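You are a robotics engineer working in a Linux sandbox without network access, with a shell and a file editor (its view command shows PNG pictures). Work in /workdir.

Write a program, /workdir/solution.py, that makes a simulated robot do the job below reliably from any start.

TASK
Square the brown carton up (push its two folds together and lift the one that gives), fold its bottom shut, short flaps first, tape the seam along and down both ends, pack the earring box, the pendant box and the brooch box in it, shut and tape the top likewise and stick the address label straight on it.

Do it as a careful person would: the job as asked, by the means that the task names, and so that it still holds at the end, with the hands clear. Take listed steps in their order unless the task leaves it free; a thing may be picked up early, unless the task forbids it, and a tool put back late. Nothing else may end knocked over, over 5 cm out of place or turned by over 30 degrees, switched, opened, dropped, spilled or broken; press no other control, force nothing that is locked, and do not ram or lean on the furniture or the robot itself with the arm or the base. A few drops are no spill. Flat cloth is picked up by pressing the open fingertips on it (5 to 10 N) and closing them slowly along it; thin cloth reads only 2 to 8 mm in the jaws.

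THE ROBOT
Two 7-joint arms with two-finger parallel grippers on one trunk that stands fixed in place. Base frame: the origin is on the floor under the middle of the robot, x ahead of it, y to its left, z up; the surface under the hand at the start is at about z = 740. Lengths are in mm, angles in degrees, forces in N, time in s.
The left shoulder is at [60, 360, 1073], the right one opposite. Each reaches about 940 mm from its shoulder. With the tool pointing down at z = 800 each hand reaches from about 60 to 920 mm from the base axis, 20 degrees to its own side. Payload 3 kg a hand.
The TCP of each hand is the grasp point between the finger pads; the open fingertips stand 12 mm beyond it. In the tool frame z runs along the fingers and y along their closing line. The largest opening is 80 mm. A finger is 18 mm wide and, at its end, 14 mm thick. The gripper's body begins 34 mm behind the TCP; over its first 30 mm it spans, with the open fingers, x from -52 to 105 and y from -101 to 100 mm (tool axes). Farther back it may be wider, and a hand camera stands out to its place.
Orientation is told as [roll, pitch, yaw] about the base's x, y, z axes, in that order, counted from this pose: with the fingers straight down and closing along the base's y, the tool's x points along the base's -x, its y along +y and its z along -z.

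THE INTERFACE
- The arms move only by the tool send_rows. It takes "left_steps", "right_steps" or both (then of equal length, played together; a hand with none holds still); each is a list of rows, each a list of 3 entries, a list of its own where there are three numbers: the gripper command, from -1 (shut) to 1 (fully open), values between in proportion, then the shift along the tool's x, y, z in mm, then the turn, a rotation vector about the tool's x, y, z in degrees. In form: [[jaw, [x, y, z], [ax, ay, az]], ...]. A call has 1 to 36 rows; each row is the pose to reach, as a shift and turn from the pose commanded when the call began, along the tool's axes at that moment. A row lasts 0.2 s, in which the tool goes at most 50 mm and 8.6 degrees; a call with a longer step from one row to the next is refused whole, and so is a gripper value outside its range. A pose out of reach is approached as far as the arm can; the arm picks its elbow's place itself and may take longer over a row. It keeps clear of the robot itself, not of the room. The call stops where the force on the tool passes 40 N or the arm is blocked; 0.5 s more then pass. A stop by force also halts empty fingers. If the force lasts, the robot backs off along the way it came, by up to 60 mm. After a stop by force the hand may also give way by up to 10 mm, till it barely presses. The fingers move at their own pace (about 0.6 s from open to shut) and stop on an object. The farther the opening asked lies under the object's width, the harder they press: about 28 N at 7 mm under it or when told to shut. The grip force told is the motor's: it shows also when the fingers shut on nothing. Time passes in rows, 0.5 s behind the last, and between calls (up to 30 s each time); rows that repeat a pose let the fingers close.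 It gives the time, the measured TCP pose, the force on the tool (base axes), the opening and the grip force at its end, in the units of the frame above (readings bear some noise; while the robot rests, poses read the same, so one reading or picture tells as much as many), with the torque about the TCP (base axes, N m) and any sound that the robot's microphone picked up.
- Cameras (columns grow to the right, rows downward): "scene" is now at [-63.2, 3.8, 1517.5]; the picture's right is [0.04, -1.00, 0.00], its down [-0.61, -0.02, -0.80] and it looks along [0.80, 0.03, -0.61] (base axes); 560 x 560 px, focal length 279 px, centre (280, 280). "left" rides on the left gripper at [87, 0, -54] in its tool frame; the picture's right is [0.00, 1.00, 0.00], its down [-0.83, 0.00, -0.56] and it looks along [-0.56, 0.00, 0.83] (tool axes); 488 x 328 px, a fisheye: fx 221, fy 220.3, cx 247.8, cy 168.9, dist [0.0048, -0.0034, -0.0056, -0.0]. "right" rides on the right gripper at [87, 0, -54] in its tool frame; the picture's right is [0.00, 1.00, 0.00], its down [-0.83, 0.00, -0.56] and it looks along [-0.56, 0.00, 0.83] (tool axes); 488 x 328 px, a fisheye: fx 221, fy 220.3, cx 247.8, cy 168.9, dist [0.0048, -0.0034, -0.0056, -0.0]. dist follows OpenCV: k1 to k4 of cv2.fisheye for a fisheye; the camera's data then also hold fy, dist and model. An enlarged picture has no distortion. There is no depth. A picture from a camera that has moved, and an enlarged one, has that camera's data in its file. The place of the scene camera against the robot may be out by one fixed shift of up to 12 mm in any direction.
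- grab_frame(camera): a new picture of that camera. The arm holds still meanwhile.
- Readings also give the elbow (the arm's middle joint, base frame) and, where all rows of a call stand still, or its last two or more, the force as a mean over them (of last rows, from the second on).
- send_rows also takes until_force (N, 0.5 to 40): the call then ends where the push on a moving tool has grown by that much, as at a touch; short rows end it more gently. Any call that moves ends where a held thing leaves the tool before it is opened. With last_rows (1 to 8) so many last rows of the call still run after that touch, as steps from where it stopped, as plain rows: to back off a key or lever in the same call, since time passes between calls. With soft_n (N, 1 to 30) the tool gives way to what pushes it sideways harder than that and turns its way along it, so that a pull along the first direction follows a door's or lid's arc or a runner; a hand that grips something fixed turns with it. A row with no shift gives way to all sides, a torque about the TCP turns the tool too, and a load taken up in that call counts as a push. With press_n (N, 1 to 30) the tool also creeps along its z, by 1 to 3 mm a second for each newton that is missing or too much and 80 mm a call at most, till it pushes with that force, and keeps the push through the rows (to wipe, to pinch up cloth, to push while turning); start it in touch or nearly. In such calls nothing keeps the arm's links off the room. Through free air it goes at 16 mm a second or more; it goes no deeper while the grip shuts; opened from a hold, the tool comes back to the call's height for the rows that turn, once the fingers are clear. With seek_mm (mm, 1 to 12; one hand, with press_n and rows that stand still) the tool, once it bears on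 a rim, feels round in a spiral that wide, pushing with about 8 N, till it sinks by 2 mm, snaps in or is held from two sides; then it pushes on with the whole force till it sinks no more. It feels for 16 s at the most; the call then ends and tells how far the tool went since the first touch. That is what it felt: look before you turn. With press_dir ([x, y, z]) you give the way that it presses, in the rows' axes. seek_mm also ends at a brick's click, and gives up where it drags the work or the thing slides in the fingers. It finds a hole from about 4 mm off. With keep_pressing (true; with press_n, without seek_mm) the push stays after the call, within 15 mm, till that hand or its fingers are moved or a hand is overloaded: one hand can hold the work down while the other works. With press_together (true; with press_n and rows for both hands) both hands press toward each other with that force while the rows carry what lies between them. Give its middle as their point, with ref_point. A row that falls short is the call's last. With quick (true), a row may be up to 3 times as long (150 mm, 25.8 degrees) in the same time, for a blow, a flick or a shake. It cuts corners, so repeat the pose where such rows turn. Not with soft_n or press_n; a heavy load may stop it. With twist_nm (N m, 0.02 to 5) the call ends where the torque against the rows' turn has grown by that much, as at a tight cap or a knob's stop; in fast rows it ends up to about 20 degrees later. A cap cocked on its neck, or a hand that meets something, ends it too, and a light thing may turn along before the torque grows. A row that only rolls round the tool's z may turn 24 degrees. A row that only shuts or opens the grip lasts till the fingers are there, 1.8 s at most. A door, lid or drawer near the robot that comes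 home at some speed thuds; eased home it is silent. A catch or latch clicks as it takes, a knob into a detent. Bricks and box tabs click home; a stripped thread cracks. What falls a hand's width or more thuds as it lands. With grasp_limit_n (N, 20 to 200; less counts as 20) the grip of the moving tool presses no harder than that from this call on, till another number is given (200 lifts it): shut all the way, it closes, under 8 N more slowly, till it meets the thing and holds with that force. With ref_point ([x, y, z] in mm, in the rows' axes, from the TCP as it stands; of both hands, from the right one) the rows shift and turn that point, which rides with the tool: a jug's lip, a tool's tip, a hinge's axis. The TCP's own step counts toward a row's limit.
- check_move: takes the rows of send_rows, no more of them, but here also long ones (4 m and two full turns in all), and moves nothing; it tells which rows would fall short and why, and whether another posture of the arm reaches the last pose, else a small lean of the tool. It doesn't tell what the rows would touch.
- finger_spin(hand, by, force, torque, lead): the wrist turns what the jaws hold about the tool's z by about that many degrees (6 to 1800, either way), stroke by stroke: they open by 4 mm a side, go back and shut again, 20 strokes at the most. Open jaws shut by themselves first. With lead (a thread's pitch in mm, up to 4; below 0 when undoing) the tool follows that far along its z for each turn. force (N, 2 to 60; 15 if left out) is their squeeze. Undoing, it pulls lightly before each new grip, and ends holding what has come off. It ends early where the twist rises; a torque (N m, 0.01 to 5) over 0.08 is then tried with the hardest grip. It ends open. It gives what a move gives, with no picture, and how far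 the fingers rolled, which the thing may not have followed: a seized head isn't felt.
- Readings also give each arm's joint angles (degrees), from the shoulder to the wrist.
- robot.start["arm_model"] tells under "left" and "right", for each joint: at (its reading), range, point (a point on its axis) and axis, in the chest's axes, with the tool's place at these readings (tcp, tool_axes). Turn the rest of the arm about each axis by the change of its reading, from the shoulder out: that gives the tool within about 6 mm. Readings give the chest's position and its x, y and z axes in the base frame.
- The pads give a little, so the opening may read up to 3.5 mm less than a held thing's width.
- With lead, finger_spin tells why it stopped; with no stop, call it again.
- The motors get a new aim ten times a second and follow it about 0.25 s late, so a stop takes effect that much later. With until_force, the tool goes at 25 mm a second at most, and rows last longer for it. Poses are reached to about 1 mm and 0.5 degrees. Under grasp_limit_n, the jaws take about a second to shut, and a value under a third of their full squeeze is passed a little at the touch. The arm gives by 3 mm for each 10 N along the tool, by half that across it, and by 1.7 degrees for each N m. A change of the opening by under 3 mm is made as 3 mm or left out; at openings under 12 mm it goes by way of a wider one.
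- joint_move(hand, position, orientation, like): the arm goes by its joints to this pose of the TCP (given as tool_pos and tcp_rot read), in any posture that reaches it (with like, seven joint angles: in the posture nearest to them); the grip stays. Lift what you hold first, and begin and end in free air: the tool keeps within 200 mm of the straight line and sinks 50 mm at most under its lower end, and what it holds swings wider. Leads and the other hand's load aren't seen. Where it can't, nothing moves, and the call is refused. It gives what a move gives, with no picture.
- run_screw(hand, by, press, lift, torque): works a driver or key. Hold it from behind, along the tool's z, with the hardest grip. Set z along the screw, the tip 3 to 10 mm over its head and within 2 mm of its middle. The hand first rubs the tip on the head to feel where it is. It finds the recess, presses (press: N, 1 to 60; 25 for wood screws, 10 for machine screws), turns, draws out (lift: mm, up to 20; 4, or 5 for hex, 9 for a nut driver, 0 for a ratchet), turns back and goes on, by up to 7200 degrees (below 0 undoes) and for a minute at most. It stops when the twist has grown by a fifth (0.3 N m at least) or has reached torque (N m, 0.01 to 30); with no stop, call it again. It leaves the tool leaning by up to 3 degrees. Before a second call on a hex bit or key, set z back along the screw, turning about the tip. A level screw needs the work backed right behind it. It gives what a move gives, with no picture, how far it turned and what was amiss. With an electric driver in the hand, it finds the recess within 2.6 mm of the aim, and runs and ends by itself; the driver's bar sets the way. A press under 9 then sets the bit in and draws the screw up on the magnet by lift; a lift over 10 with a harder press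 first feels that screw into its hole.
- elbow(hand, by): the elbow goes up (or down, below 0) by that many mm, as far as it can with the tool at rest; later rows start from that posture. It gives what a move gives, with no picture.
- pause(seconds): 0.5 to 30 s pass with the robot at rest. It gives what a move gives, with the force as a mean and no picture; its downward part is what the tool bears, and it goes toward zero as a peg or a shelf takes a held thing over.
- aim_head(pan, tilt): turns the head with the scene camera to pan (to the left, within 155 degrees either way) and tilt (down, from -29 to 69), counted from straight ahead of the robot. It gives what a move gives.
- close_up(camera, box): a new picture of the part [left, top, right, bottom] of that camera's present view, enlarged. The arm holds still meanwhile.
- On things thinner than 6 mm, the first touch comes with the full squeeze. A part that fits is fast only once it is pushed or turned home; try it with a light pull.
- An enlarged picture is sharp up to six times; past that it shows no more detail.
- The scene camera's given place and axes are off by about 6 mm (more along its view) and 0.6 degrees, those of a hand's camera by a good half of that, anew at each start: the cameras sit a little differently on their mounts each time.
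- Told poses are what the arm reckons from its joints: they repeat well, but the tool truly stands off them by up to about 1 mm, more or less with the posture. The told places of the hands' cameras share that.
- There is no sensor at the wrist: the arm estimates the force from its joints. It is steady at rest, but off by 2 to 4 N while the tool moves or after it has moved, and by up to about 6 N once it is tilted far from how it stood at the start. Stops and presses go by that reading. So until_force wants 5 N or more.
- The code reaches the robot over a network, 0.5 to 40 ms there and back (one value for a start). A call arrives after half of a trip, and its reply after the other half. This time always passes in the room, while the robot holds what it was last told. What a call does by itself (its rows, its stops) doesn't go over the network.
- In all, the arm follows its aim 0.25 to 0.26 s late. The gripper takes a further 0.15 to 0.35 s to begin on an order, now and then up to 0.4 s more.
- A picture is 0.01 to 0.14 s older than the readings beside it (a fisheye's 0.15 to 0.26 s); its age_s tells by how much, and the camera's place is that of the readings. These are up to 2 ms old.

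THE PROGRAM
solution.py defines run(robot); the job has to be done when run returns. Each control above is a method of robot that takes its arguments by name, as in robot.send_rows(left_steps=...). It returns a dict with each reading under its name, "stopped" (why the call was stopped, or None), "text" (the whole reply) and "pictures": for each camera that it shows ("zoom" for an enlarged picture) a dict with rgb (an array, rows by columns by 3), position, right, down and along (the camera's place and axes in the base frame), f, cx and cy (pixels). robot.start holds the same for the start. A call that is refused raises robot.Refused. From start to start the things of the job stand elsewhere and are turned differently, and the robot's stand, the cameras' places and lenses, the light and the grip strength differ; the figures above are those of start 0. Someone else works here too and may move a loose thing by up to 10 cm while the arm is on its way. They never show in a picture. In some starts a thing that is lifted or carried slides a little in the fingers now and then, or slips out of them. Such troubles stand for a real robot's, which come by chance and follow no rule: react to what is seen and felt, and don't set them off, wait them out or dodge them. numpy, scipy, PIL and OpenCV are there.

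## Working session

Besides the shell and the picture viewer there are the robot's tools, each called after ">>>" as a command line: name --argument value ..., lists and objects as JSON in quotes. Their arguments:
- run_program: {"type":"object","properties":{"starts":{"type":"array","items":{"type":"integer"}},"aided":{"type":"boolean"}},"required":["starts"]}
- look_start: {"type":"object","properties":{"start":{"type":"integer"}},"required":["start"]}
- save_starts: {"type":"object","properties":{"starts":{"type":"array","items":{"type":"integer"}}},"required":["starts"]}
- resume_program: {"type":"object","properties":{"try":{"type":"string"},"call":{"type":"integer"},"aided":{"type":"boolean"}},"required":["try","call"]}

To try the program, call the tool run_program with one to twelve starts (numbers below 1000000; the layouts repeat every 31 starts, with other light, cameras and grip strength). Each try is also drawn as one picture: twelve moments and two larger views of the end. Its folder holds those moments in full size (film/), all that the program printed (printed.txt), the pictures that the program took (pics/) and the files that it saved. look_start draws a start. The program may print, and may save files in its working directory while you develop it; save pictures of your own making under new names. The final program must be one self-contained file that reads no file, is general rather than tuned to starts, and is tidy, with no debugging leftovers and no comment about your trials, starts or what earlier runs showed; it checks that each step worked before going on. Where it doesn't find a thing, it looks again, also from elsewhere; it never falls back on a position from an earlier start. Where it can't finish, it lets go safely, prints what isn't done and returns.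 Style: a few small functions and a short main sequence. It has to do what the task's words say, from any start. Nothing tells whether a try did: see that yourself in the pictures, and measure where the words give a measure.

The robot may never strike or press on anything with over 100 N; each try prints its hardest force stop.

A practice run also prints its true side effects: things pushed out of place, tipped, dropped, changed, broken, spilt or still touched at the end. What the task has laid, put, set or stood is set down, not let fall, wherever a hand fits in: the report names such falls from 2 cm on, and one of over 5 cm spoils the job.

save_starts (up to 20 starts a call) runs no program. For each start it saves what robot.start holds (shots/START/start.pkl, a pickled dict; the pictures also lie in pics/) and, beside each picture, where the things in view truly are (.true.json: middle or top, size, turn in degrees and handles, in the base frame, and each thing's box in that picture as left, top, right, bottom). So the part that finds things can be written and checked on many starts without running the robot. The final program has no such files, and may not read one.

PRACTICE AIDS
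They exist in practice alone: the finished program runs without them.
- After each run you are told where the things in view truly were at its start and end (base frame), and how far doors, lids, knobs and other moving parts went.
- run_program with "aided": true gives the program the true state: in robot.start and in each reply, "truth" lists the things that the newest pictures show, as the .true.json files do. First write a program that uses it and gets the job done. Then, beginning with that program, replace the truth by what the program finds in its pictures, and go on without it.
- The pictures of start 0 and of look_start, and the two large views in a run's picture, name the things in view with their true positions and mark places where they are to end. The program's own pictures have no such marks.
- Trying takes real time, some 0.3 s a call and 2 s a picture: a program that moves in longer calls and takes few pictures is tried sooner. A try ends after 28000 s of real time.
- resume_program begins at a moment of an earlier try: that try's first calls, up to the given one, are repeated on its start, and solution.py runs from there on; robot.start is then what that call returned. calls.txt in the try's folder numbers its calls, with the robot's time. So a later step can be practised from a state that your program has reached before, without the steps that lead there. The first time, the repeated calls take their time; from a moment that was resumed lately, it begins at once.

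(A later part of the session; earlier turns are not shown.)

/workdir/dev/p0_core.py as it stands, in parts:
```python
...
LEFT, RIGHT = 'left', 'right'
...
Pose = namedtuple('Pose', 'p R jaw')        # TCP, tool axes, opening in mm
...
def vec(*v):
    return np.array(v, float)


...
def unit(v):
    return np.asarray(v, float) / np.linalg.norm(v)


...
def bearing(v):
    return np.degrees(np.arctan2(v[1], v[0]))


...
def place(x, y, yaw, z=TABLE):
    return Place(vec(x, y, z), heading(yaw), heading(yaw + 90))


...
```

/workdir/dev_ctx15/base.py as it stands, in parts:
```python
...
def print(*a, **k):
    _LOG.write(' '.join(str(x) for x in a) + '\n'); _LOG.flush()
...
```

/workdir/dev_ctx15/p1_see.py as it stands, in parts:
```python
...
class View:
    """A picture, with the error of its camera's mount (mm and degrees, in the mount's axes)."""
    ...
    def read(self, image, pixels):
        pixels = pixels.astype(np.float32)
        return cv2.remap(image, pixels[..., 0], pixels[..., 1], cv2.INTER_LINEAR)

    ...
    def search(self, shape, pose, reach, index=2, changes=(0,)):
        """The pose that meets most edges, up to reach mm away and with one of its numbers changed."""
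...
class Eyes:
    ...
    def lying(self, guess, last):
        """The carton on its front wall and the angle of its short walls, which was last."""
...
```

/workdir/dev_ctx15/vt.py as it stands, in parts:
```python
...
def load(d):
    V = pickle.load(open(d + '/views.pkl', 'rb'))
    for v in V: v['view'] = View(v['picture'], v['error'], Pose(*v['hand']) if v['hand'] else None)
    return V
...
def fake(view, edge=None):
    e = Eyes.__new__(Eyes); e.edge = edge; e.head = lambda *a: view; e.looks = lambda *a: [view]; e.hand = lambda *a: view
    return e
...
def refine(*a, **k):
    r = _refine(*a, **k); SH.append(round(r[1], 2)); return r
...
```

```bash
cd /workdir && cat dev/p0_core.py; cat dev/e45.py; cat mp.sh; cat dev/aid.py
```

```text
"""Squares a flat carton up, tapes its bottom, packs three boxes, tapes its top and labels it.

Things are found by fitting their edges to the cameras' pictures. Lengths are in mm and angles in degrees, in the
base frame. The sequence is in run, at the end.
"""
import re
from collections import namedtuple
from contextlib import suppress
from functools import partial
from itertools import islice, permutations, product

import cv2
import numpy as np
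from scipy.optimize import least_squares
from scipy.spatial.transform import Rotation

LEFT, RIGHT = 'left', 'right'
SIDE = {LEFT: 1, RIGHT: -1}
EY, UP = np.eye(3)[1:]
DOWN = np.diag([-1., 1., -1.])      # tool axes at roll, pitch, yaw = 0
EASY_JOINTS = [0, 0, 0, 130, 0, 50, 0]
TABLE = 740.

# The carton, by its inner faces, on which its creases lie.
CARD, HALF_LENGTH, HALF_WIDTH, HALF_HEIGHT, FLAP, SLOT = 3.5, 110., 75., 50.7, 76.4, 2.75
RIM_BOTTOM_UP, RIM_UPRIGHT = 917., 843.3    # height of the upper long creases
LABEL, FEEDER_TOP = (114, 76, .4), 815.
PACKING_TILT = 23
GUN_TILT = 17       # the hand's camera then backs the handle's end, so that the gun cannot sag in the fingers
BOXES = {'earring box': (52, 52, 30), 'pendant box': (85, 52, 28), 'brooch box': (56, 45, 32)}

Pose = namedtuple('Pose', 'p R jaw')        # TCP, tool axes, opening in mm
Place = namedtuple('Place', 'O X Y')        # a point and two level axes
Table = namedtuple('Table', 'front left')   # the x and the y of two edges
Grip = namedtuple('Grip', 'hand quarter tilt depth')     # a way to hold or to pull a box
Move = namedtuple('Move', 'act name grip to')            # of a box
Match = namedtuple('Match', 'samples pixels normals weight met lit')


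class Failed(Exception):
    """A step did not work and could not be made good."""


class Stopped(Failed):
    """A move or a grip went wrong; the step may be tried again."""


def check(condition, trouble):
    if not condition:
        raise Stopped(trouble)


# ---------------------------------------------------------------- geometry

def vec(*v):
    return np.array(v, float)


def sin(deg):
    return np.sin(np.radians(deg))


def cos(deg):
    return np.cos(np.radians(deg))


def unit(v):
    return np.asarray(v, float) / np.linalg.norm(v)


def heading(deg):
    return vec(cos(deg), sin(deg), 0)


def bearing(v):
    return np.degrees(np.arctan2(v[1], v[0]))


def wrap(deg, period=360):
    return (deg + period / 2) % period - period / 2


def turn(axis, deg):
    return Rotation.from_rotvec(unit(axis) * deg, degrees=True).as_matrix()


def place(x, y, yaw, z=TABLE):
    return Place(vec(x, y, z), heading(yaw), heading(yaw + 90))


def axes(fingers, camera):
    """Tool axes with the fingers along one way and the camera on the side of the other."""
    z = unit(fingers)
    x = unit(camera - (camera @ z) * z)
    return np.column_stack([x, np.cross(z, x), z])


def leaning(towards, deg):
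    """The way of fingers that point down and by deg towards a level direction."""
    return towards * sin(deg) - UP * cos(deg)


def shifted(pose, by):
    return pose._replace(p=pose.p + by)


def swing_and_twist(hand, R):
    """Lean of the tool and bearing of its camera, counted the way round that the wrist can go."""
    axis = np.cross(-UP, R[:, 2])
    swing = axis / (np.linalg.norm(axis) + 1e-9) * np.degrees(np.arccos(np.clip(-R[2, 2], -1, 1)))
    twist = bearing(Rotation.from_rotvec(-swing, degrees=True).apply(R[:, 0]))
    return np.r_[swing, SIDE[hand] * ((SIDE[hand] * twist + 60) % 360 - 60)]


def between(hand, a, b, k):
    s = swing_and_twist(hand, a.R) * (1 - k) + swing_and_twist(hand, b.R) * k
    R = Rotation.from_rotvec(s[:3], degrees=True).as_matrix() @ axes(-UP, heading(s[3]))
    return Pose(a.p + (b.p - a.p) * k, R, a.jaw + (b.jaw - a.jaw) * k)


# -------------------------------------------------------------------- arms

class Arms:
    """Moves the hands through poses given in the base frame."""

    def __init__(self, robot):
        self.robot = robot
        self.now = dict(robot.start)
        self.aim = {hand: self.measured(hand, self.width(hand)) for hand in SIDE}
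        self.holding = dict.fromkeys(SIDE, False)
        self.source = {}        # where a hand took the thing that it carries
        self.asked = {}

    def measured(self, hand, jaw):
        R = Rotation.from_euler('xyz', self.now[hand + '_tcp_rot'], degrees=True).as_matrix() @ DOWN
        return Pose(vec(*self.now[hand + '_tool_pos']), R, jaw)

    def width(self, hand):
        return self.now[hand + '_grip_width']

    def force(self, hand):
        return vec(*self.now[hand + '_contact_force'])

    def rows(self, hand, poses):
        p0, R0, _ = self.aim[hand]
        return [[float(np.clip(jaw / 40 - 1, -1, 1)), (R0.T @ (p - p0)).tolist(),
                 Rotation.from_matrix(R0.T @ R).as_rotvec(degrees=True).tolist()] for p, R, jaw in poses]

    def sample(self, ways, speed, spin):
        """Cuts the hands' ways into rows that pass their waypoints together."""
        last, paths = dict(self.aim), {hand: [] for hand in ways}
        for i in range(max(map(len, ways.values()))):
            goal = {hand: way[min(i, len(way) - 1)] for hand, way in ways.items()}
            need = max(max(np.linalg.norm(goal[h].p - last[h].p) / speed,
                           np.linalg.norm(swing_and_twist(h, goal[h].R) - swing_and_twist(h, last[h].R)) / spin,
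                           abs(goal[h].jaw - last[h].jaw) / 25) for h in ways)
            n = max(1, int(np.ceil(need - 1e-6)))
            for hand in ways:
                paths[hand] += [between(hand, last[hand], goal[hand], k / n) for k in range(1, n + 1)]
            last = goal
        return paths

    def send(self, paths, **options):
        """Makes one call; returns why it fell short, or None."""
        try:
            reply = self.robot.send_rows(**{h + '_steps': self.rows(h, path) for h, path in paths.items()}, **options)
        except self.robot.Refused as refusal:
            reply = {**self.robot.pause(seconds=.5), 'stopped': str(refusal)}
        self.now.update(reply)
        return reply['stopped'] or next((line for line in reply['text'].split('\n') if 'out of reach' in line), None)

    def attempt(self, ways, speed=35, spin=6, **options):
        """Takes each hand through its poses (mm and degrees a row); returns why it stopped, or None."""
        ways = {hand: [way] if isinstance(way, Pose) else list(way) for hand, way in ways.items()}
        paths = self.sample(ways, speed, spin)
        while any(paths.values()):
            part = {hand: path[:36] for hand, path in paths.items()}
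            stopped = self.send(part, **options)
            for hand, path in part.items():
                self.aim[hand] = self.measured(hand, path[-1].jaw) if stopped else path[-1]
            done = 36
            if stopped:
                # Card that slides out from between parted fingers was never held: go on.
                parted = re.search(r'row (\d+) \((left|right) hand\): the held thing left', stopped)
                if not parted or self.holding[parted[2]]:
                    return stopped
                done = int(parted[1]) - 1
            paths = {hand: path[done:] for hand, path in paths.items()}
        return None

    def move(self, ways, speed=35, spin=6, **options):
        stopped = self.attempt(ways, speed, spin, **options)
        if stopped:
            raise Stopped('a move was stopped: ' + stopped)

    def shift(self, hand, by, speed=20):
        self.move({hand: shifted(self.aim[hand], by)}, speed)

    def grip(self, hand, jaw):
        """Sets the opening and returns what it reads then."""
        self.aim[hand] = self.aim[hand]._replace(jaw=jaw)
        self.holding[hand] = False
        self.source.pop(hand, None)
        self.attempt({hand: [self.aim[hand]] * 4})
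        self.holding[hand] = self.now[hand + '_gripper_force'] > 3
        return self.width(hand)

    def route(self, hand, goal, height):
        """Up to a height, across, and down to the goal."""
        return [shifted(pose, UP * max(0, height - pose.p[2])) for pose in (self.aim[hand], goal)] + [goal]

    def travel(self, goals, height):
        self.move({hand: self.route(hand, goal, height) for hand, goal in goals.items()})

    def reaches(self, hand, way):
        """Whether the parked hand can go this way."""
        key = hand, np.round([np.vstack([pose.p, pose.R * 100]) for pose in way]).tobytes()
        if key not in self.asked:
            path = self.sample({hand: way}, 70, 16)[hand]
            rows = self.rows(hand, path[::-int(np.ceil(len(path) / 36))][::-1])
            self.asked[key] = 'every row is in reach' in self.robot.check_move(**{hand + '_steps': rows})['text']
        return self.asked[key]

    def park(self, *hands):
        """Clear of the work and of the head's view of it, with the elbows up."""
        goals = {hand: Pose(vec(480, SIDE[hand] * 500, 1040), DOWN, 80) for hand in hands or SIDE}
        stopped = self.attempt({hand: self.route(hand, goal, 1000) for hand, goal in goals.items()})
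        check(not stopped or 'out of reach' in stopped, f'a move was stopped: {stopped}')
        for hand, goal in goals.items():
            twisted = np.abs(np.subtract(self.now[hand + '_joint angles'], EASY_JOINTS)).max() > 45
            if twisted or np.linalg.norm(self.measured(hand, 80).p - goal.p) > 2.5:
                self.now.update(self.robot.joint_move(hand=hand, position=goal.p.tolist(),
                                                      orientation=[0, 0, 0], like=EASY_JOINTS))
                self.aim[hand] = self.measured(hand, 80) if self.now['stopped'] else goal

def setup(robot):
    _R[0] = r = Counted(robot)
    r.start = {**robot.pause(seconds=.5), 'pictures': robot.grab_frame(camera='scene')['pictures']}
    job = Job(r); arms, eyes = job.arms, job.eyes
    for e, v in zip(eyes.errors.values(), ([-8.5, -3.5, -1.0, -0.1, -0.4, -1.0], [-0.1, 0.4, -6.1, 0.3, 0.0, 0.6], [2.6, -0.1, -1.3, 0.1, 0.4, 0.6])): e[:] = v
    eyes.table = Table(535, 262)
    job.carton = place(635, -179, -7, RIM_UPRIGHT); job.angles = []
    job.look()
    return job, arms, eyes, r
def run(robot):
    job, arms, eyes, r = setup(robot)
    try:
        job.do(job.put_label_on); job.do(job.press_label); print('done')
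    except Failed as e: print(e)
    finally: dump()
#!/bin/bash
cd /workdir/dev; cat p0_core.py p1_see.py p2_do.py p3_box.py p4_job.py aid.py "$@" > /workdir/solution.py; python3 -c "exec(open('/workdir/solution.py').read())"


# ------------------------------------------------------------ dev only
import json, pickle, sys, time
_LOG = open('log.txt', 'a')
def log(*a):
    _LOG.write(' '.join(str(x) for x in a) + '\n'); _LOG.flush()
np.set_printoptions(precision=1, suppress=True, linewidth=200)
_SH = {'bottom': 'b', 'top': 't', 'left': 'L', 'right': 'R', 'front': 'F', 'back': 'B', 'flap': '', 'wall': 'w', 'brown': '', 'carton': ''}
def truth(r):
    T = r.get('truth', []); T = T['things'] if isinstance(T, dict) else T
    return {t['name']: t for t in T}
class Counted:
    def __init__(s, robot): s._r = robot; s.n = 0; s.start = robot.start; s.Refused = robot.Refused; s.last = robot.start; s.heard = ''
    def __getattr__(s, name):
        f = getattr(s._r, name)
        def g(**k):
            r = f(**k); s.n += 1
            if 'truth' in r: s.last = r
            s.heard += ''.join(l.replace('heard:', '') for l in r['text'].split('\n') if 'heard' in l)
            return r
        return g
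_R = [None]; _KEPT = []; _SHARES = []
def state(arms):
    T = truth(arms.robot.last)
    a = ' '.join(sorted(''.join(_SH.get(w, w) for w in n.split()) + '=%d' % t['now'] for n, t in T.items() if 'now' in t and abs(t['now']) > 1.5 and not ('bottom' in n and abs(t['now'] - 90) < 1.5) and 'back wall' not in n and 'right wall' not in n))
    c = ['%s:%d,%d,%d/%d/%d' % (n[:3], *t['centre'], t['yaw'], t.get('tilt') or 0) for n, t in T.items() if n in ('brown carton', 'address label', 'red tape gun', *BOXES)]
    return ' '.join([*[(f"{h[0]}F{arms.force(h).round().astype(int)}w{arms.width(h):.0f}"+(f"g{arms.now[h+'_gripper_force']:.0f}" if arms.holding[h] else '')).replace('  ', ' ').replace('[ ', '[') for h in SIDE], a, *c])
def after(owner, name):
    def deco(post):
        f = getattr(owner, name)
        def g(*a, **k):
            try: r = f(*a, **k)
            except Failed as e:
                post(e, *a, **k); raise
            post(r, *a, **k); return r
        g.__name__ = name; setattr(owner, name, g)
    return deco
@after(Arms, 'attempt')
def _(r, arms, *a, **k):
    fr = sys._getframe(2)
    while fr.f_code.co_name in ('move', 'shift', 'travel', 'g', 'attempt'): fr = fr.f_back
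    log('#%d' % arms.robot.n, '%s:%d' % (fr.f_code.co_name, fr.f_lineno - fr.f_code.co_firstlineno), state(arms), time.strftime('%H:%M:%S') * ('label' in fr.f_code.co_name), 'HEARD' + arms.robot.heard if arms.robot.heard else '', 'STOP ' + r if r else ''); arms.robot.heard = ''
def keep(eyes, camera, view):
    _KEPT.append(dict(n=eyes.robot.n, camera=camera, picture=view.picture, error=view.error.copy(), hand=None if camera == 'scene' else tuple(eyes.arms.measured(camera, eyes.arms.width(camera))), truth=truth(eyes.robot.last), told=[]))
after(Eyes, 'head')(lambda v, eyes, *a: keep(eyes, 'scene', v))
after(Eyes, 'hand')(lambda v, eyes, hand: keep(eyes, hand, v))
_refine = refine
def refine(*a, **k):
    r = _refine(*a, **k); _SHARES.append('%.2f' % r[1]); return r
def told(what, pose, rim=None):
    if not _KEPT: return
    T = _KEPT[-1]['truth']; err = ''; sh = ','.join(_SHARES); _SHARES.clear()
    if pose is None or isinstance(pose, Exception): return log('   see #%d' % _R[0].n, what, 'NONE', sh, pose)
    _KEPT[-1]['told'].append((what, pose, sh, rim))
    t = T.get(what) or (T.get('brown carton') if what in ('lying', 'standing') else None)
    if t:
        c = vec(*t['centre'][:2]); yaw = t['yaw'] + 90 * (what in ('pendant box', 'address label'))
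        if what == 'standing':
            n = heading(t['yaw'] + 90)[:2]; c = c + n * 76.75 * np.sign((pose[:2] - c) @ n)
        err = 'err %s' % np.r_[pose[:2] - c, wrap(pose[2] - yaw, 90 if 'ear' in what else 180)]
    log('   see #%d' % _R[0].n, _KEPT[-1]['camera'][0], what, pose.round().astype(int), sh, err)
def _pl(p, more=()): return np.r_[p.O[:2], bearing(p.X), list(more)]
def _bad(r): return r is None or isinstance(r, Exception)
after(Eyes, 'lying')(lambda r, *a: told('lying', r if _bad(r) else _pl(*r)))
after(Eyes, 'standing')(lambda r, e, g, *a: told('standing', r if _bad(r) else _pl(*r), g.O[2]))
after(Eyes, 'boxes_in')(lambda r, e, v, shapes, *a: [(_SHARES.clear(), told(n, r.get(n))) for n in shapes if n in BOXES])
after(Eyes, 'box_below')(lambda r, e, h, n, g: told(n, r))
after(Eyes, 'label')(lambda r, *a: told('address label', r if _bad(r) else _pl(r)))
after(Eyes, 'label_on')(lambda r, *a: told('address label', r if _bad(r) else _pl(r)))
after(Eyes, 'taped')(lambda r, *a: log('   taped', r))
after(Eyes, 'gun_below')(lambda r, *a: told('red tape gun', r if _bad(r) else np.r_[(r.O + r.X * 26 + r.Y * 15.5)[:2], bearing(r.X)]))
after(Eyes, 'calibrate')(lambda r, e, *a: (log('   calibrated', r, *_SHARES, *[x.round(1).tolist() for x in e.errors.values()]), _SHARES.clear()))
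def dump():
    pickle.dump(_KEPT, open('views.pkl', 'wb'))
if 'Job' in globals():
    after(Layout, 'plan')(lambda r, lay, boxes: log('   plan', [lay.fault(n, boxes) for n in boxes], *['%s %s %s%d/%d %s;' % (m.act.__name__[:4], m.name[:3], m.grip.hand[0], m.grip.quarter, m.grip.tilt, m.to.astype(int)) for m in r]))
    after(Job, 'look_round')(lambda r, j: log('   table', j.eyes.table, j.places and j.places.flat.O))
    _let_go = Job.let_go
    def let_go(job):
        log('TROUBLE', sys.exc_info()[1] or sys._getframe(1).f_locals.get('reason'), state(job.arms)); job.eyes.head(vec(680, -100, 800), 450); _let_go(job)
    Job.let_go = let_go
    _do = Job.do
    def do(job, step):
        log('== #%d' % job.arms.robot.n, getattr(step, '__name__', None) or step.args, 't=%d' % job.arms.now['t'], time.strftime('%H:%M:%S')); return _do(job, step)
    Job.do = do
    _run = run
    def run(robot):
        _R[0] = Counted(robot)
        try: _run(_R[0])
        finally: log('== end', time.strftime('%H:%M:%S')); dump()
```

```bash
cd /workdir && ls runs/094_start234 runs/094_start234/pics | head -80; sed -n 375,470p runs/094_start234/calls.txt | cut -c1-220
```

```text
runs/094_start234:
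calls.txt
film
film.png
pics
printed.txt
solution.py

runs/094_start234/pics:
000_left.json
000_left.png
000_right.json
000_right.png
000_scene.json
000_scene.png
002_zoom.json
002_zoom.png
006_right.json
006_right.png
010_right.json
010_right.png
014_right.json
014_right.png
019_left.json
019_left.png
023_left.json
023_left.png
025_zoom.json
025_zoom.png
026_zoom.json
026_zoom.png
028_zoom.json
028_zoom.png
031_right.json
031_right.png
035_right.json
035_right.png
037_zoom.json
037_zoom.png
038_zoom.json
038_zoom.png
090_left.json
090_left.png
104_zoom.json
104_zoom.png
105_zoom.json
105_zoom.png
123_left.json
123_left.png
136_zoom.json
136_zoom.png
137_zoom.json
137_zoom.png
145_zoom.json
145_zoom.png
146_zoom.json
146_zoom.png
158_zoom.json
158_zoom.png
181_zoom.json
181_zoom.png
182_zoom.json
182_zoom.png
193_zoom.json
193_zoom.png
203_zoom.json
203_zoom.png
212_zoom.json
212_zoom.png
220_zoom.json
220_zoom.png
221_zoom.json
221_zoom.png
225_right.json
225_right.png
228_right.json
228_right.png
233_zoom.json
233_zoom.png
265_zoom.json
375 848.8 s send_rows
376 850.4 s send_rows
377 852.1 s send_rows
378 853.5 s send_rows
379 858.8 s send_rows
380 860.9 s joint_move
381 861.0 s close_up
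382 862.1 s send_rows
383 862.1 s close_up
384 863.6 s close_up
385 864.3 s close_up
386 869.6 s send_rows
387 872.2 s send_rows
388 875.2 s send_rows
389 876.5 s send_rows
390 881.5 s send_rows
391 889.4 s send_rows
392 890.3 s send_rows
393 894.2 s send_rows
394 896.0 s send_rows
395 898.6 s send_rows
396 900.3 s send_rows
397 902.3 s send_rows
398 904.0 s send_rows
399 906.0 s send_rows
400 913.5 s send_rows
401 914.4 s joint_move
402 915.6 s send_rows
403 915.6 s close_up
404 921.0 s close_up
405 921.9 s close_up
406 925.8 s send_rows
407 926.9 s pause
408 926.9 s grab_frame
409 930.1 s send_rows
410 932.8 s send_rows
411 933.8 s pause
412 933.9 s grab_frame
413 936.4 s send_rows
414 939.1 s send_rows
415 947.3 s send_rows
416 948.7 s send_rows
417 952.6 s send_rows
418 954.4 s send_rows
419 957.4 s send_rows
420 960.3 s send_rows
421 963.5 s send_rows
422 964.6 s send_rows
423 965.8 s send_rows
424 973.5 s send_rows
425 975.1 s send_rows
426 975.1 s close_up
427 977.0 s close_up
428 978.0 s close_up
429 982.9 s send_rows
430 984.2 s send_rows
431 992.0 s send_rows
432 995.9 s send_rows
433 997.7 s send_rows
434 1005.4 s send_rows
435 1009.2 s send_rows
436 1010.9 s send_rows
437 1018.7 s send_rows
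438 1022.4 s send_rows
439 1023.6 s send_rows
440 1027.3 s send_rows
441 1027.3 s close_up
442 1029.0 s close_up
```

```bash
cd /workdir && cat dev/p1_see.py
```

```text
# ------------------------------------------------------------------ shapes

def block(centre, half, R=np.eye(3)):
    """A cuboid as one array: its three axes, its middle and its half sizes."""
    return np.vstack([np.transpose(R), centre, half])


def moved(blocks, R, to):
    blocks = np.array(blocks)
    blocks[:, :4] = blocks[:, :4] @ R.T
    blocks[:, 3] += to
    return blocks


def within(blocks, points):
    """Each point in the axes of each block."""
    return np.einsum('bij,pbj->pbi', blocks[:, :3], points[:, None] - blocks[:, 3])


def distance(blocks, points):
    """From each point to each block, below 0 inside."""
    beyond = np.abs(within(blocks, points)) - blocks[:, 4]
    return np.linalg.norm(np.maximum(beyond, 0), axis=2) + np.minimum(beyond.max(axis=2), 0)


def hidden(blocks, points, eye):
    """Whether a block stands between each point and the eye."""
    start = within(blocks, points)
    way = within(blocks, eye[None]) - start + 1e-9
    ends = (np.multiply.outer([-1, 1], blocks[:, 4] - .2)[:, None] - start) / way
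    enter, leave = ends.min(axis=0).max(axis=2), ends.max(axis=0).min(axis=2)
    return ((enter < leave) & (leave > 0) & (enter < 1)).any(axis=1)


def edge_samples(blocks, step):
    """Points on the free edges: the block's number, then in its axes the place, the edge's way and two faces."""
    samples, eye = [], np.eye(3)
    for n, half in enumerate(blocks[:, 4]):
        for k in np.flatnonzero(half > 10):
            spots = np.linspace(-1, 1, max(3, int(2 * half[k] / step))) * (1 - 4 / half[k])
            samples += [[[n] * 3, np.roll([t, a, b], k) * half, eye[k], eye[k - 2] * a, eye[k - 1] * b]
                        for a, b, t in product((-1, 1), (-1, 1), spots)]
    samples = np.array(samples)
    return samples[(distance(blocks, on_blocks(blocks, samples)[0]) < .8).sum(axis=1) == 1]


def on_blocks(blocks, samples):
    """The samples' places, ways and faces in the base frame."""
    own = blocks[samples[:, 0, 0].astype(int)]
    points, *ways = np.einsum('pki,pij->kpj', samples[:, 1:], own[:, :3])
    return points + own[:, 3], *ways


def sleeve(angle, upper, lower):
    """Walls and flaps of the carton about its middle, the seam along x and the flaps' angles from open."""
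    side = heading(angle) * 2 * HALF_WIDTH
    corners = [vec(-HALF_LENGTH, -HALF_WIDTH, 0), vec(HALF_LENGTH, -HALF_WIDTH, 0)]
    corners += [corners[1] + side, corners[0] + side, corners[0]]
    blocks = []
    for n, (p, q) in enumerate(zip(corners, corners[1:])):
        along, half = unit(q - p), np.linalg.norm(q - p) / 2
        out, height = np.cross(along, UP), HALF_HEIGHT - 3.9 * (n % 2)
        middle = (p + q + out * CARD) / 2
        blocks.append(block(middle, (half, CARD / 2, height), np.c_[along, out, UP]))
        for end, fold in ((UP, upper[n]), (-UP, lower)):
            way = end * cos(fold) - out * sin(fold)
            blocks.append(block(middle + end * height + way * FLAP / 2, (half - SLOT, CARD / 2, FLAP / 2),
                                np.c_[along, np.cross(way, along), way]))
    return blocks


def lying_shape(x, y, yaw, angle=2):
    O, X, Y = place(x, y, yaw)
    return moved(sleeve(angle, [0] * 4, 0), np.c_[X, UP, -Y], O + UP * (HALF_WIDTH + CARD))


def standing_shape(rim, x, y, yaw, skew, *flaps):
    """With how far it is out of square, and the angles of its four upper flaps unless they are shut."""
    blocks = sleeve(90 - skew, flaps or [90] * 4, 0 if rim == RIM_BOTTOM_UP else 90)
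    return moved(blocks, turn(UP, yaw), vec(x, y, rim - HALF_HEIGHT) - heading(yaw) * HALF_WIDTH * sin(skew))


def carton_shape(carton, angles):
    (x, y, z), yaw = carton.O, bearing(carton.X)
    return lying_shape(x, y, yaw, *angles) if z == TABLE else standing_shape(z, x, y, yaw, 0, *angles)


def cuboid_shape(size, top, x, y, yaw):
    return block(vec(x, y, top - size[2] / 2), np.divide(size, 2), turn(UP, yaw))[None]


def box_form(name):
    """The box's shape as a function of its x, y and yaw."""
    return partial(cuboid_shape, BOXES[name], TABLE + BOXES[name][2])


def hand_shape(pose):
    fingers = [block((0, s * (pose.jaw / 2 + half), z), (9, half, length))
               for s in (-1, 1) for half, z, length in ((7, -2, 14), (12, -25, 9))]
    body = [block((0, 0, -49), (22, 101, 15)), block((0, 0, -82), (31, 101, 18)),
            block((-41, 0, -61), (11, 25, 19)), block((62, 0, -66), (43, 14, 18)), block((0, 0, -180), (48, 48, 80))]
    return moved(fingers + body, pose.R, pose.p)


# ----------------------------------------------------------------- cameras

class View:
    """A picture, with the error of its camera's mount (mm and degrees, in the mount's axes)."""

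    def __init__(self, picture, error, hand=None):
        self.picture, self.error, self.maps = picture, error, {}
        self.eye = vec(*picture['position'])
        self.mount = hand.R if hand else np.eye(3)
        self.screen = hand_shape(hand)[:5] + np.outer([0, 0, 0, 0, 1], [2, 2, 2]) if hand else None
        self.rgb = picture['rgb'].astype(np.float32)
        tone = cv2.GaussianBlur(np.log(self.rgb + 20), (0, 0), .9)
        self.slopes = [cv2.Sobel(tone, cv2.CV_32F, 1 - k, k) / 8 for k in (0, 1)]

    def project(self, points, error=None):
        error, pic = self.error if error is None else error, self.picture
        twist = Rotation.from_rotvec(self.mount @ error[3:], degrees=True).as_matrix()
        seen = (points - self.eye - self.mount @ error[:3]) @ twist @ np.c_[pic['right'], pic['down'], pic['along']]
        off = np.hypot(seen[..., 0], seen[..., 1]) + 1e-9
        if pic.get('model') == 'fisheye':
            angle = np.arctan2(off, seen[..., 2])
            radius = angle * np.polyval([*pic['dist'][::-1], 1], np.minimum(angle, 1.4) ** 2)
        else:
            radius = off / np.maximum(seen[..., 2], 1)
        return (seen[..., :2] * (radius / off)[..., None] * [pic['f'], pic.get('fy', pic['f'])]
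                + [pic['cx'] - .5, pic['cy'] - .5])

    def read(self, image, pixels):
        pixels = pixels.astype(np.float32)
        return cv2.remap(image, pixels[..., 0], pixels[..., 1], cv2.INTER_LINEAR)

    def visible(self, blocks, samples):
        """The samples in view, their pixels, their normals, and 1 or -1 where those lead onto or off a lit top."""
        points, ways, one, other = on_blocks(blocks, samples)
        pixels = self.project(points)
        inside = ((pixels > 4) & (pixels < np.subtract(self.rgb.shape[1::-1], 5))).all(axis=1)
        inside &= ~hidden(blocks if self.screen is None else np.vstack([blocks, self.screen]), points, self.eye)
        normals = (self.project(points + ways) - pixels)[:, ::-1] * [1, -1]
        normals /= np.linalg.norm(normals, axis=1, keepdims=True) + 1e-9
        inwards = -other * (one[:, 2:] > .8) - one * (other[:, 2:] > .8)
        lit = np.sign(((self.project(points + inwards) - pixels) * normals).sum(axis=1))
        return samples[inside], pixels[inside], normals[inside], lit[inside]

    def scale(self, point):
        """Pixels to a mm at that point."""
        return self.picture['f'] / np.linalg.norm(point - self.eye)

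    def colours(self, points):
        return self.read(self.rgb, self.project(points))

    def plan(self, z, corner, size):
        """The picture as seen from above on the plane z, a pixel to a mm, rows along x."""
        return self.colours(np.dstack([*np.indices(size), np.zeros(size)]) + vec(*corner, z))

    def edge_strength(self, pixels, normals, lit):
        """From 0 to 1: how clear an edge with each normal is at that row of pixels."""
        dx, dy = (self.read(slope, pixels) for slope in self.slopes)
        nx, ny = normals.T[:, :, None, None]
        across, along = dx * nx + dy * ny, dx * ny - dy * nx
        clear = np.maximum(np.linalg.norm(across, axis=2) - np.linalg.norm(along, axis=2), 0)
        clear *= across.sum(axis=2) * lit[:, None] >= 0
        return clear / (clear + .05)

    def edge_maps(self, blur):
        """Edge strengths for normals 15 degrees apart, widened by blur pixels."""
        if blur not in self.maps:
            pixels = np.dstack(np.indices(self.rgb.shape[:2])[::-1])
            maps = (self.edge_strength(pixels, heading(a)[None, :2], vec(1)) for a in range(0, 360, 15))
            self.maps[blur] = np.array([cv2.GaussianBlur(cv2.dilate(m, np.ones((blur,) * 2)), (0, 0), blur / 3)
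                                        for m in maps])
        return self.maps[blur]

    def search(self, shape, pose, reach, index=2, changes=(0,)):
        """The pose that meets most edges, up to reach mm away and with one of its numbers changed."""
        step = np.clip(reach / 10, 2, 6)
        grid = np.array([(x, y, 0) for x, y in product(np.arange(-reach, reach + 1, step), repeat=2)])
        maps, best = self.edge_maps(int(step * self.scale(vec(*pose[:2], TABLE)) / 2) * 2 + 1), (-np.inf, pose)
        for change in changes:
            tried = pose + np.eye(len(pose))[index] * change
            blocks = shape(*tried)
            samples, _, normals, lit = self.visible(blocks, edge_samples(blocks, 14))
            pixels = self.project(on_blocks(blocks, samples)[0] + grid[:, None]).round().astype(int)
            u, v = np.clip(pixels, 0, np.subtract(self.rgb.shape[1::-1], 1)).transpose(2, 0, 1)
            way = np.round(bearing(normals.T) / 15).astype(int) % 24
            strength = np.maximum(maps[way, v, u] * (lit >= 0), maps[way - 12, v, u] * (lit <= 0))
            score = (strength - .3) @ (1 + abs(lit))
            if score.max() > best[0]:
                best = score.max(), np.r_[tried[:2] + grid[score.argmax(), :2], tried[2:]]
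        return best[1]

    def match(self, blocks, reach):
        """Pairs each visible edge sample with the likeliest edge of the picture within reach mm."""
        samples, pixels, normals, lit = self.visible(blocks, edge_samples(blocks, 7))
        if not len(samples):
            return Match(samples, pixels, normals, lit, lit, lit)
        span = max(2., reach * self.scale(blocks[0, 3]))
        offsets = np.arange(-span, span + .1, .25)
        line = pixels[:, None] + normals[:, None] * offsets[:, None]
        tangents = (normals[:, ::-1] * [1, -1])[:, None]
        strength = np.mean([self.edge_strength(line + tangents * k, normals, lit) for k in (-2, 0, 2)], axis=0)
        strength = cv2.GaussianBlur(strength, (7, 1), 0)
        peaks = np.zeros_like(strength)
        peaks[:, 1:-1] = strength[:, 1:-1] * (strength[:, 1:-1] >= np.maximum(strength[:, :-2], strength[:, 2:]))
        pick = np.arange(len(samples)), (peaks * np.exp(-(offsets / span) ** 2)).argmax(axis=1)
        off = offsets[pick[1]] / span
        return Match(samples, line[pick], normals, peaks[pick] * (1 + abs(lit)) / np.sqrt(1 + (2.5 * off) ** 2),
                     (peaks[pick] > .25) & (abs(off) < .7), lit != 0)


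def refine(shape, pose, views, errors=(), tops=1):
    """Fits a shape's pose, and the given camera errors, to the views' edges.

    Also gives the share of edges that are met, in which those of lit tops count tops times.
    """
    n, first = len(pose), np.concatenate([pose, *errors])
    usual = np.r_[pose, np.zeros(6 * len(errors))]
    spread = np.r_[[20, 20, 10], [6] * (n - 3), [6, 6, 6, .4, .4, .4] * len(errors)]

    def unpack(values):
        for k, error in enumerate(errors):
            error[:] = values[n + 6 * k:n + 6 * k + 6]
        return shape(*values[:n])

    def misses(values):
        blocks = unpack(values)
        return np.concatenate([(values - usual) / spread] + [
            ((view.project(on_blocks(blocks, m.samples)[0]) - m.pixels) * m.normals).sum(axis=1) * m.weight / 2
            for view, m in zip(views, matches)])
    values = first
    for reach in (8, 8, 6, 4, 3, 2, 2):
        matches = [view.match(unpack(values), reach) for view in views]
        values = least_squares(misses, values, x_scale=spread, max_nfev=3).x
    unpack(values)
    met, worth = np.hstack([(m.met, np.where(m.lit, tops, 1)) for m in matches])
    return values[:n], met @ worth / max(worth.sum(), 20 * tops)


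def tint(rgb):
    """Red over green and green over blue, which shade does not change."""
    return -np.diff(np.log(rgb + 2), axis=-1)


def peaks(image, count, least):
    """The highest places of an image, at least 30 pixels apart."""
    image, least = image.copy(), max(least, image.max() / 3)
    for _ in range(count):
        peak = np.unravel_index(image.argmax(), image.shape)
        if image[peak] > least:
            yield np.array(peak, float)
        cv2.circle(image, (int(peak[1]), int(peak[0])), 30, -9, -1)


# ------------------------------------------------------------------ seeing

class Eyes:
    """Finds things with the three cameras. The arms are parked when a search begins."""

    def __init__(self, arms):
        self.arms, self.robot = arms, arms.robot
        self.errors = {camera: np.zeros(6) for camera in ('scene', LEFT, RIGHT)}
        self.wide = View(self.robot.start['pictures']['scene'], self.errors['scene'])
        self.table = None
        self.feeder = np.empty((0, 5, 3))

    def head(self, point, radius):
        half = radius * self.wide.scale(point)
        middle = np.clip(self.wide.project(point), half, len(self.wide.rgb) - half - 1)
        box = np.r_[middle - half, middle + half].round().astype(int).tolist()
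        return View(self.robot.close_up(camera='scene', box=box)['pictures']['zoom'], self.errors['scene'])

    def hand(self, hand):
        self.arms.now.update(self.robot.pause(seconds=.5))
        picture = self.robot.grab_frame(camera=hand)['pictures'][hand]
        return View(picture, self.errors[hand], self.arms.measured(hand, self.arms.width(hand)))

    def looks(self, point, radius):
        """Views of a place: from the head, then from a free hand above it."""
        yield self.head(point, radius)
        hand = LEFT if point[1] > -100 or self.arms.holding[RIGHT] else RIGHT
        for x, y in ((540, 30), (620, 150)):
            if not self.arms.holding[hand]:
                self.arms.travel({hand: Pose(vec(x, point[1] + SIDE[hand] * y, 1060), DOWN, 80)}, 1040)
                view = self.hand(hand)
                self.arms.park(hand)
                yield view

    def calibrate(self, flat):
        """Finds the errors of the cameras' mounts from several views of the flat carton."""
        x, y, _ = flat.O + flat.X * 75
        stations = {RIGHT: [(x - 60, y, 970, 180, 0), (x, y - 80, 970, -90, 0), (x - 30, y + 60, 930, 110, 0)],
                    LEFT: [(x - 130, max(y + 130, -90), 990, 180, 15), (x - 60, max(y + 200, -70), 970, 100, 20)]}
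        views = []
        for hand, stops in stations.items():
            for *p, camera, lean in stops:
                self.arms.travel({hand: Pose(vec(*p), axes(leaning(-EY, lean), heading(camera)), 80)}, 970)
                views.append(self.hand(hand))
            self.arms.park(hand)
        views.append(self.head(vec(x, y, TABLE), 270))
        for error in self.errors.values():
            error[:] = 0
        seen = [view.search(lying_shape, vec(*flat.O[:2], bearing(flat.X)), 40, 2, (-2, 0, 2)) for view in views]
        pose = np.median(seen[:-1], axis=0)
        self.errors['scene'][:2] = pose[:2] - seen[-1][:2]
        pose, share = refine(lying_shape, pose, views, self.errors.values())
        return share > .75 and np.ptp(seen[:-1], axis=0).max() < 25

    def lying(self, guess, last):
        """The carton on its front wall and the angle of its short walls, which was last."""
        searches = [(20, range(-4, 5, 2), range(2, 100, 3))]
        searches += [(150, range(-39, 40, 3), [angle]) for angle in (*last, *range(77, 0, -15))]
        for view in self.looks(guess.O + guess.X * 60 + UP * 40, 330):
            for reach, turns, angles in searches:
                pose = view.search(lying_shape, vec(*guess.O[:2], bearing(guess.X), 0), 20, 3, angles)
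                pose = view.search(lying_shape, pose, reach, 2, turns)
                pose = view.search(lying_shape, pose, 14, 3, [a for a in range(-9, 10) if pose[3] + a > 0])
                pose, share = refine(lying_shape, pose, [view])
                if share > .6:
                    return place(*pose[:3]), pose[3:]
        raise Failed('the lying carton is not to be seen')

    def standing(self, guess, flaps):
        """The standing carton and the angles of its upper flaps, which are expected near flaps."""
        shape = partial(standing_shape, guess.O[2])
        for view in self.looks(guess.O - UP * 40, 230):
            for reach, turns, swing in ((20, range(-6, 7, 2), 20), (120, range(-90, 91, 4), 90)):
                pose = view.search(shape, vec(*guess.O[:2], bearing(guess.X), 0, *flaps), reach, 2, turns)
                for k in range(4, len(pose)):
                    pose = view.search(shape, pose, 0, k, [a for a in range(-swing, swing + 1, 5) if pose[k] + a < 105])
                fits = [refine(shape, view.search(shape, pose, 10, 2, [change]), [view]) for change in (-3, 0, 3)]
                pose, share = max(fits, key=lambda fit: fit[1])
                if share > .55:
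                    return place(*pose[:3], guess.O[2]), pose[4:]
        raise Failed('the standing carton is not to be seen')

    def taped(self, carton):
        """Whether tape covers the whole seam and goes at least 30 mm down the near end."""
        O, X, Y = carton
        view = self.head(O - UP * 40, 230)

        def covered(start, way, distances):
            line = start + UP * 2 + np.outer(distances, way)
            redness = tint(view.colours(line + np.multiply.outer([-60, -9, 9, 60], Y)[:, None])).sum(axis=2)
            return np.mean(redness[1:3].min(axis=0) - redness[[0, 3]].mean(axis=0) > .3) > .9
        return covered(O, X, range(-100, 101, 5)) and covered(O - X * (HALF_LENGTH + CARD), -UP, range(10, 34, 2))

    def find_table(self):
        """The near and the left edge of the table."""
        plan = self.head(vec(680, 150, TABLE), 400).plan(TABLE, (470, -50), (450, 570))
        tone = np.log(cv2.GaussianBlur(plan, (0, 0), 1.5) + 20)
        front = 4 + int(np.quantile((tone[8:200, :220] - tone[:192, :220]).mean(axis=2), .25, axis=1).argmax())
        steps = np.quantile(np.linalg.norm(tone[front:, 208:] - tone[front:, 200:-8], axis=2), .15, axis=0)
        self.table = Table(470 + front, 154 + int(np.argmax(steps > steps.max() / 2)))

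    def paleness(self, view, top):
        """The table from above at that height, 1 where something is lighter and less brown than the wood.

        Also gives the x and y of its corner.
        """
        corner, size = vec(self.table.front, -280), (450, self.table.left + 262)
        wood = view.plan(TABLE, corner + (20, 280), (320, size[1] - 280)).reshape(-1, 3)
        wood = np.median(wood[wood.any(axis=1)], axis=0)
        plan = cv2.GaussianBlur(view.plan(top, corner, size), (0, 0), 1.5)
        pale = (plan[..., 1] > 1.15 * wood[1]) & (tint(plan).sum(axis=2) < tint(wood).sum() - .15)
        pale[:, -1] = False
        narrow = cv2.morphologyEx(pale.astype(np.float32), cv2.MORPH_TOPHAT, np.ones((1, 150)))     # not the placard
        return narrow, corner

    def boxes_in(self, view, names):
        """The named boxes that a view shows, told apart by how their edges fit the pale patches."""
        (pale, corner), fits, found = self.paleness(view, TABLE + 30), [], {}
        inner, outer = (cv2.blur(pale, (k, k), borderType=cv2.BORDER_CONSTANT)[:360] for k in (34, 156))
        for peak, name in product(peaks(inner - outer, 7, .2), names):
            pose = view.search(box_form(name), vec(*corner + peak, 0), 20, 2, range(0, 180, 6))
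            pose, share = refine(box_form(name), pose, [view], tops=3)
            if not hidden(self.feeder, vec(*pose[:2], TABLE + 30)[None], view.eye)[0]:
                colour = view.read(inner, (pose[:2] - corner)[None, None, ::-1])[0, 0]
                fits.append((share * min(1, 2 * colour), name, pose))
        for share, name, pose in sorted(fits, key=lambda fit: -fit[0]):
            if share > .7 and name not in found and all(np.hypot(*(pose - at)[:2]) > 42 for at in found.values()):
                found[name] = pose
        return found

    def boxes(self, names):
        """The x, y and yaw of each named box on the table."""
        found = {}
        for view in self.looks(vec(720, 100, TABLE), 360):
            found = {**self.boxes_in(view, names), **found}
            if len(found) == len(names):
                return {name: found[name] for name in names}
        raise Failed('not to be seen: ' + ', '.join(name for name in names if name not in found))

    def box_below(self, hand, name, guess):
        """A box as the hand that is about to take it sees it."""
        view, shape = self.hand(hand), box_form(name)
        pose, share = refine(shape, view.search(shape, guess, 12, 2, range(-8, 9, 2)), [view], tops=3)
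        check(share > .66, f'the {name} is no longer where it was')
        return pose

    def label(self):
        """The label on its feeder, X pointing away from the end that overhangs, or None."""
        shape = partial(cuboid_shape, LABEL, FEEDER_TOP)
        for view in self.looks(vec(820, 120, FEEDER_TOP), 280):
            pale, corner = self.paleness(view, FEEDER_TOP)
            for outline in cv2.findContours(pale.astype(np.uint8), cv2.RETR_EXTERNAL, cv2.CHAIN_APPROX_NONE)[0]:
                patch = cv2.moments(outline)
                if .9 < patch['m00'] / np.prod(LABEL[:2]) < 1.25:
                    middle = corner + vec(patch['m01'], patch['m10']) / patch['m00']
                    pose, share = refine(shape, view.search(shape, vec(*middle, 0), 4, 2, range(-60, 61, 2)), [view])
                    if share > .65:
                        self.feeder = feeder_shape(place(*pose, FEEDER_TOP))
                        return place(*pose, FEEDER_TOP)
        return None

    def label_on(self, carton):
        """The label on the carton's left flap, or None."""
        middle = carton.O + carton.Y * 35 + UP * 2
        view, shape = self.head(middle, 150), partial(cuboid_shape, LABEL, middle[2])
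        pose = view.search(shape, vec(*middle[:2], bearing(carton.X)), 40, 2, range(-30, 31, 2))
        pose, share = refine(shape, pose, [view])
        return place(*pose, middle[2]) if share > .75 else None

    def gun_below(self):
        """From the right hand: where to take the lying tape gun, X pointing to its roller, or None."""
        view, corner, parts = self.hand(RIGHT), vec(480, -800), {}
        for part, z in (('handle', 785), ('hub', 798)):
            r, g, b = view.plan(z, corner, (540, 650)).transpose(2, 0, 1)
            red = ((r > 1.7 * g) & (r - g > 3 * abs(g - b)) & (r > 50)).astype(np.uint8)
            count, numbers = cv2.connectedComponents(cv2.morphologyEx(red, cv2.MORPH_OPEN, np.ones((5, 5))))
            for blob in sorted((np.argwhere(numbers == k) + corner for k in range(1, count)), key=len):
                if len(blob) > 600:
                    spread, ways = np.linalg.eigh(np.cov(blob.T))
                    if (spread[1] > 5 * spread[0]) == (part == 'handle'):
                        parts[part] = vec(*blob.mean(axis=0), 0), vec(*ways[:, 1], 0)
        if len(parts) < 2:
            return None
        (middle, along), (hub, _) = parts['handle'], parts['hub']
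        along *= np.sign((hub - middle) @ along)
        ahead, aside = (hub - middle) @ along, np.cross(along, hub - middle)[2]
        if not (90 < ahead < 150 and 10 < aside < 40):      # as it would be with the gun upside down
            return None
        return Place(middle + along * (ahead - 60) + UP * 769, along, np.cross(UP, along))

    def gun(self):
        """The tape gun; the right hand ends above it."""
        for x, y in ((680, -550), (640, -450), (640, -650), (760, -500), (760, -380)):
            self.arms.travel({RIGHT: Pose(vec(x, y, 1020), DOWN, 52)}, 1020)
            gun = self.gun_below()
            for _ in range(4 if gun else 0):
                self.arms.move({RIGHT: Pose(vec(min(gun.O[0] + 20, 760), gun.O[1], 970), axes(-UP, -gun.X), 52)})
                last, gun = gun, self.gun_below()
                if not gun:
                    break
                if np.linalg.norm(gun.O - last.O) < 15:
                    return gun
        raise Failed('the tape gun is not to be seen')
```

```bash
cd /workdir && cat runs/094_start234/pics/006_right.json; echo; cat runs/094_start234/pics/025_zoom.json; ls runs/094_start234/pics | tail -42 | tr '\n' ' '; cat dev/t27.py; cat dev/vt.py | head -60
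```

```text
{"position": [537.4, -243.4, 1023.2], "right": [0.0013, 1.0, -0.0009], "down": [0.8258, -0.0006, 0.564], "along": [0.564, -0.0014, -0.8258], "f": 221.0, "cx": 247.8, "cy": 168.9, "fy": 220.3, "dist": [0.0048, -0.0034, -0.0056, -0.0], "model": "fisheye", "age_s": 0.235}
{"position": [-68.7, 13.3, 1508.2], "right": [0.1397, -0.9902, 0.0], "down": [-0.672, -0.0948, -0.7344], "along": [0.7272, 0.1026, -0.6787], "f": 1142.6, "cx": -112.0, "cy": 192.6, "age_s": 0.046}368_zoom.json 368_zoom.png 378_zoom.json 378_zoom.png 387_zoom.json 387_zoom.png 388_zoom.json 388_zoom.png 391_right.json 391_right.png 394_right.json 394_right.png 399_zoom.json 399_zoom.png 429_zoom.json 429_zoom.png 431_zoom.json 431_zoom.png 432_zoom.json 432_zoom.png 433_zoom.json 433_zoom.png 452_zoom.json 452_zoom.png 453_zoom.json 453_zoom.png 455_zoom.json 455_zoom.png 458_left.json 458_left.png 462_left.json 462_left.png 477_zoom.json 477_zoom.png 478_zoom.json 478_zoom.png 479_zoom.json 479_zoom.png 493_zoom.json 493_zoom.png 494_zoom.json 494_zoom.png exec(open('/workdir/dev/vt.py').read())
"""unaided runs: the program's own head pictures: bottom taped | flipped | packed | end; and rectified end walls with mm marks"""
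def views(d):
    out = []
    for j in sorted(glob.glob(d + '/pics/*_zoom.json')):
        pic = json.load(open(j))
        if 'model' in pic or pic['position'][2] < 1400: continue
        pic['rgb'] = cv2.imread(j[:-4] + 'png')[:, :, ::-1].copy(); out.append(pic)
    return out
def tape_share(p):
    t = tint(p['rgb'][120:440, 180:380].astype(float)); return 0
ims = []; walls = []
for d in sys.argv[1:]:
    P = views(d); f_end = P[-2]['f']
    C = [p for p in P if abs(p['f'] / f_end - 1) < .13]
    # pairs of identical windows: taped?/standing/taped? share one window, so find the first run of three
    key = [(round(p['cx']), round(p['cy'])) for p in C]
    k = next(i for i in range(3, len(C) - 2) if max(abs(np.subtract(key[i], key[i + 1]))) < 12 and max(abs(np.subtract(key[i + 1], key[i + 2]))) < 3 and max(abs(np.subtract(key[i + 2], key[i + 3]))) < 3) 
    j = next(i for i in range(k + 2, len(C)) if abs(key[i][1] - key[k + 1][1]) > 30)
    m = max(i for i in range(j, len(C)) if abs(key[i][0] - key[-1][0]) > 35) - 1
    for p in (C[j - 1], C[j], C[m], C[-1]):
        im = p['rgb'][40:-40, 40:-40].copy(); cv2.putText(im, d.split('start')[1], (10, 40), 0, 1.3, (255, 255, 255), 2); ims.append(im)
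    for p, rim, fl in ((C[j - 1], RIM_BOTTOM_UP, []), (C[j], RIM_UPRIGHT, [0] * 4), (C[-1], RIM_UPRIGHT, [])):
        v = View(p, np.zeros(6)); sh = partial(standing_shape, rim)
        pose = v.search(sh, vec(655, -140, -8, 0, *fl), 70, 2, range(-8, 9, 2)); pose, share = refine(sh, pose, [v])
        O, X, Y = place(*pose[:3], rim); a, b = np.meshgrid(np.arange(90, -90, -.75), np.arange(-20, 125, .75))
        im = v.colours(O - X * 113.5 + a[..., None] * Y - b[..., None] * UP + UP * 3.5).astype(np.uint8).copy()
        for z in (0, 50, 100): cv2.line(im, (0, int((z + 20) / .75)), (12, int((z + 20) / .75)), (0, 255, 0))
        cv2.putText(im, d.split('start')[1], (15, 15), 0, .5, (255, 255, 255)); walls.append(im)
sheet(ims, 8, 150); sheet(walls, 9, 130, '/workdir/m1.png')
import sys, pickle, glob, time, os, json
for f in ('p0_core', 'p1_see', 'p2_do', 'p3_box'): exec(open('/workdir/dev/%s.py' % f).read())
np.set_printoptions(precision=1, suppress=True, linewidth=200)
os.chdir('/workdir')
def overlay(view, blocks, S=2, crop=True):
    im = cv2.resize(view.picture['rgb'], None, fx=S, fy=S, interpolation=cv2.INTER_CUBIC).copy()
    m = view.match(blocks, 2); s = m.samples
    pp = view.project(on_blocks(blocks, s)[0])
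    for p, a in zip(pp, m.met):
        cv2.circle(im, tuple(int(round(((v + .5) * S - .5) * 8)) for v in p), 10, (0, 255, 0) if a else (255, 0, 0), -1, cv2.LINE_AA, 3)
    if crop and len(pp):
        lo = np.maximum((pp.min(0) * S - 25).astype(int), 0); hi = (pp.max(0) * S + 25).astype(int); im = im[lo[1]:hi[1], lo[0]:hi[0]]
    return im
def sheet(ims, cols, w, f='/workdir/m.png'):
    ims = [cv2.resize(i, None, fx=min(w / i.shape[1], w / i.shape[0]), fy=min(w / i.shape[1], w / i.shape[0]), interpolation=cv2.INTER_AREA) for i in ims]
    rows = []
    for r in range(0, len(ims), cols):
        h = max(i.shape[0] for i in ims[r:r + cols]); row = np.zeros((h, w * cols, 3), np.uint8)
        for k, i in enumerate(ims[r:r + cols]): row[:i.shape[0], k * w:k * w + i.shape[1]] = i[:, :w]
        rows.append(row)
    cv2.imwrite(f, np.vstack(rows)[:, :, ::-1])
def load(d):
    V = pickle.load(open(d + '/views.pkl', 'rb'))
    for v in V: v['view'] = View(v['picture'], v['error'], Pose(*v['hand']) if v['hand'] else None)
    return V
def true_box(v, n):
    t = v['truth'].get(n)
    return t and vec(*t['centre'][:2], t['yaw'] + 90 * (n == 'pendant box'))
def fake(view, edge=None):
    e = Eyes.__new__(Eyes); e.edge = edge; e.head = lambda *a: view; e.looks = lambda *a: [view]; e.hand = lambda *a: view
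    return e
SH = []
_refine = refine
def refine(*a, **k):
    r = _refine(*a, **k); SH.append(round(r[1], 2)); return r
def shares():
    s = list(map(float, SH)); SH.clear(); return s
def layout(s):
    T = {}
    for c in ('scene', 'left', 'right'):
        for t in json.load(open(f'/workdir/shots/{s}/pics/000_{c}.true.json'))['things']: T[t['name']] = t
    return T
```

```bash
cd /workdir && cat > dev/t40.py <<'E'
exec(open('/workdir/dev/vt.py').read())
"""camera errors of an unaided run, from its saved pictures"""
d = sys.argv[1]
def pic(j):
    p = json.load(open(j)); p['rgb'] = cv2.imread(j[:-4] + 'png')[:, :, ::-1].copy(); return p
J = sorted(glob.glob(d + '/pics/*.json'))
P = [(os.path.basename(j), pic(j)) for j in J[:10]]
errors = {c: np.zeros(6) for c in ('scene', LEFT, RIGHT)}
wide = View(P[2][1], errors['scene'])
e = fake(View(P[3][1], errors['scene'])); flat, _ = e.lying(place(700, -200, -90), [2])
views = []
for n, p in P[4:9]:
    y = vec(*p['right']); x = -.83 * vec(*p['down']) - .56 * vec(*p['along']); x = unit(x - (x @ y) * y); R = np.c_[x, y, np.cross(x, y)]
    views.append(View(p, errors[n[4:-5]], Pose(vec(*p['position']) - R @ vec(87, 0, -54), R, 80)))
views.append(View(P[9][1], errors['scene']))
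seen = [view.search(lying_shape, vec(*flat.O[:2], bearing(flat.X)), 40, 2, (-2, 0, 2)) for view in views]
pose = np.median(seen[:-1], axis=0); errors['scene'][:2] = pose[:2] - seen[-1][:2]
pose, share = refine(lying_shape, pose, views, errors.values())
print(share, [v.round(2).tolist() for v in errors.values()])
E
python3 dev/t40.py runs/094_start234; cat dev/cfg.py; cat runs/094_start234/printed.txt
```

```text
0.9068157614483493 [[2.33, 10.93, -10.17, 0.31, -0.5, -0.43], [-3.45, 0.07, -0.0, -0.16, 0.28, 0.58], [3.39, 4.2, -5.26, 0.21, 0.13, 0.37]]
DROPS=[.4,.5,.6,.7,.8]
The carton is packed, taped and labelled.
```

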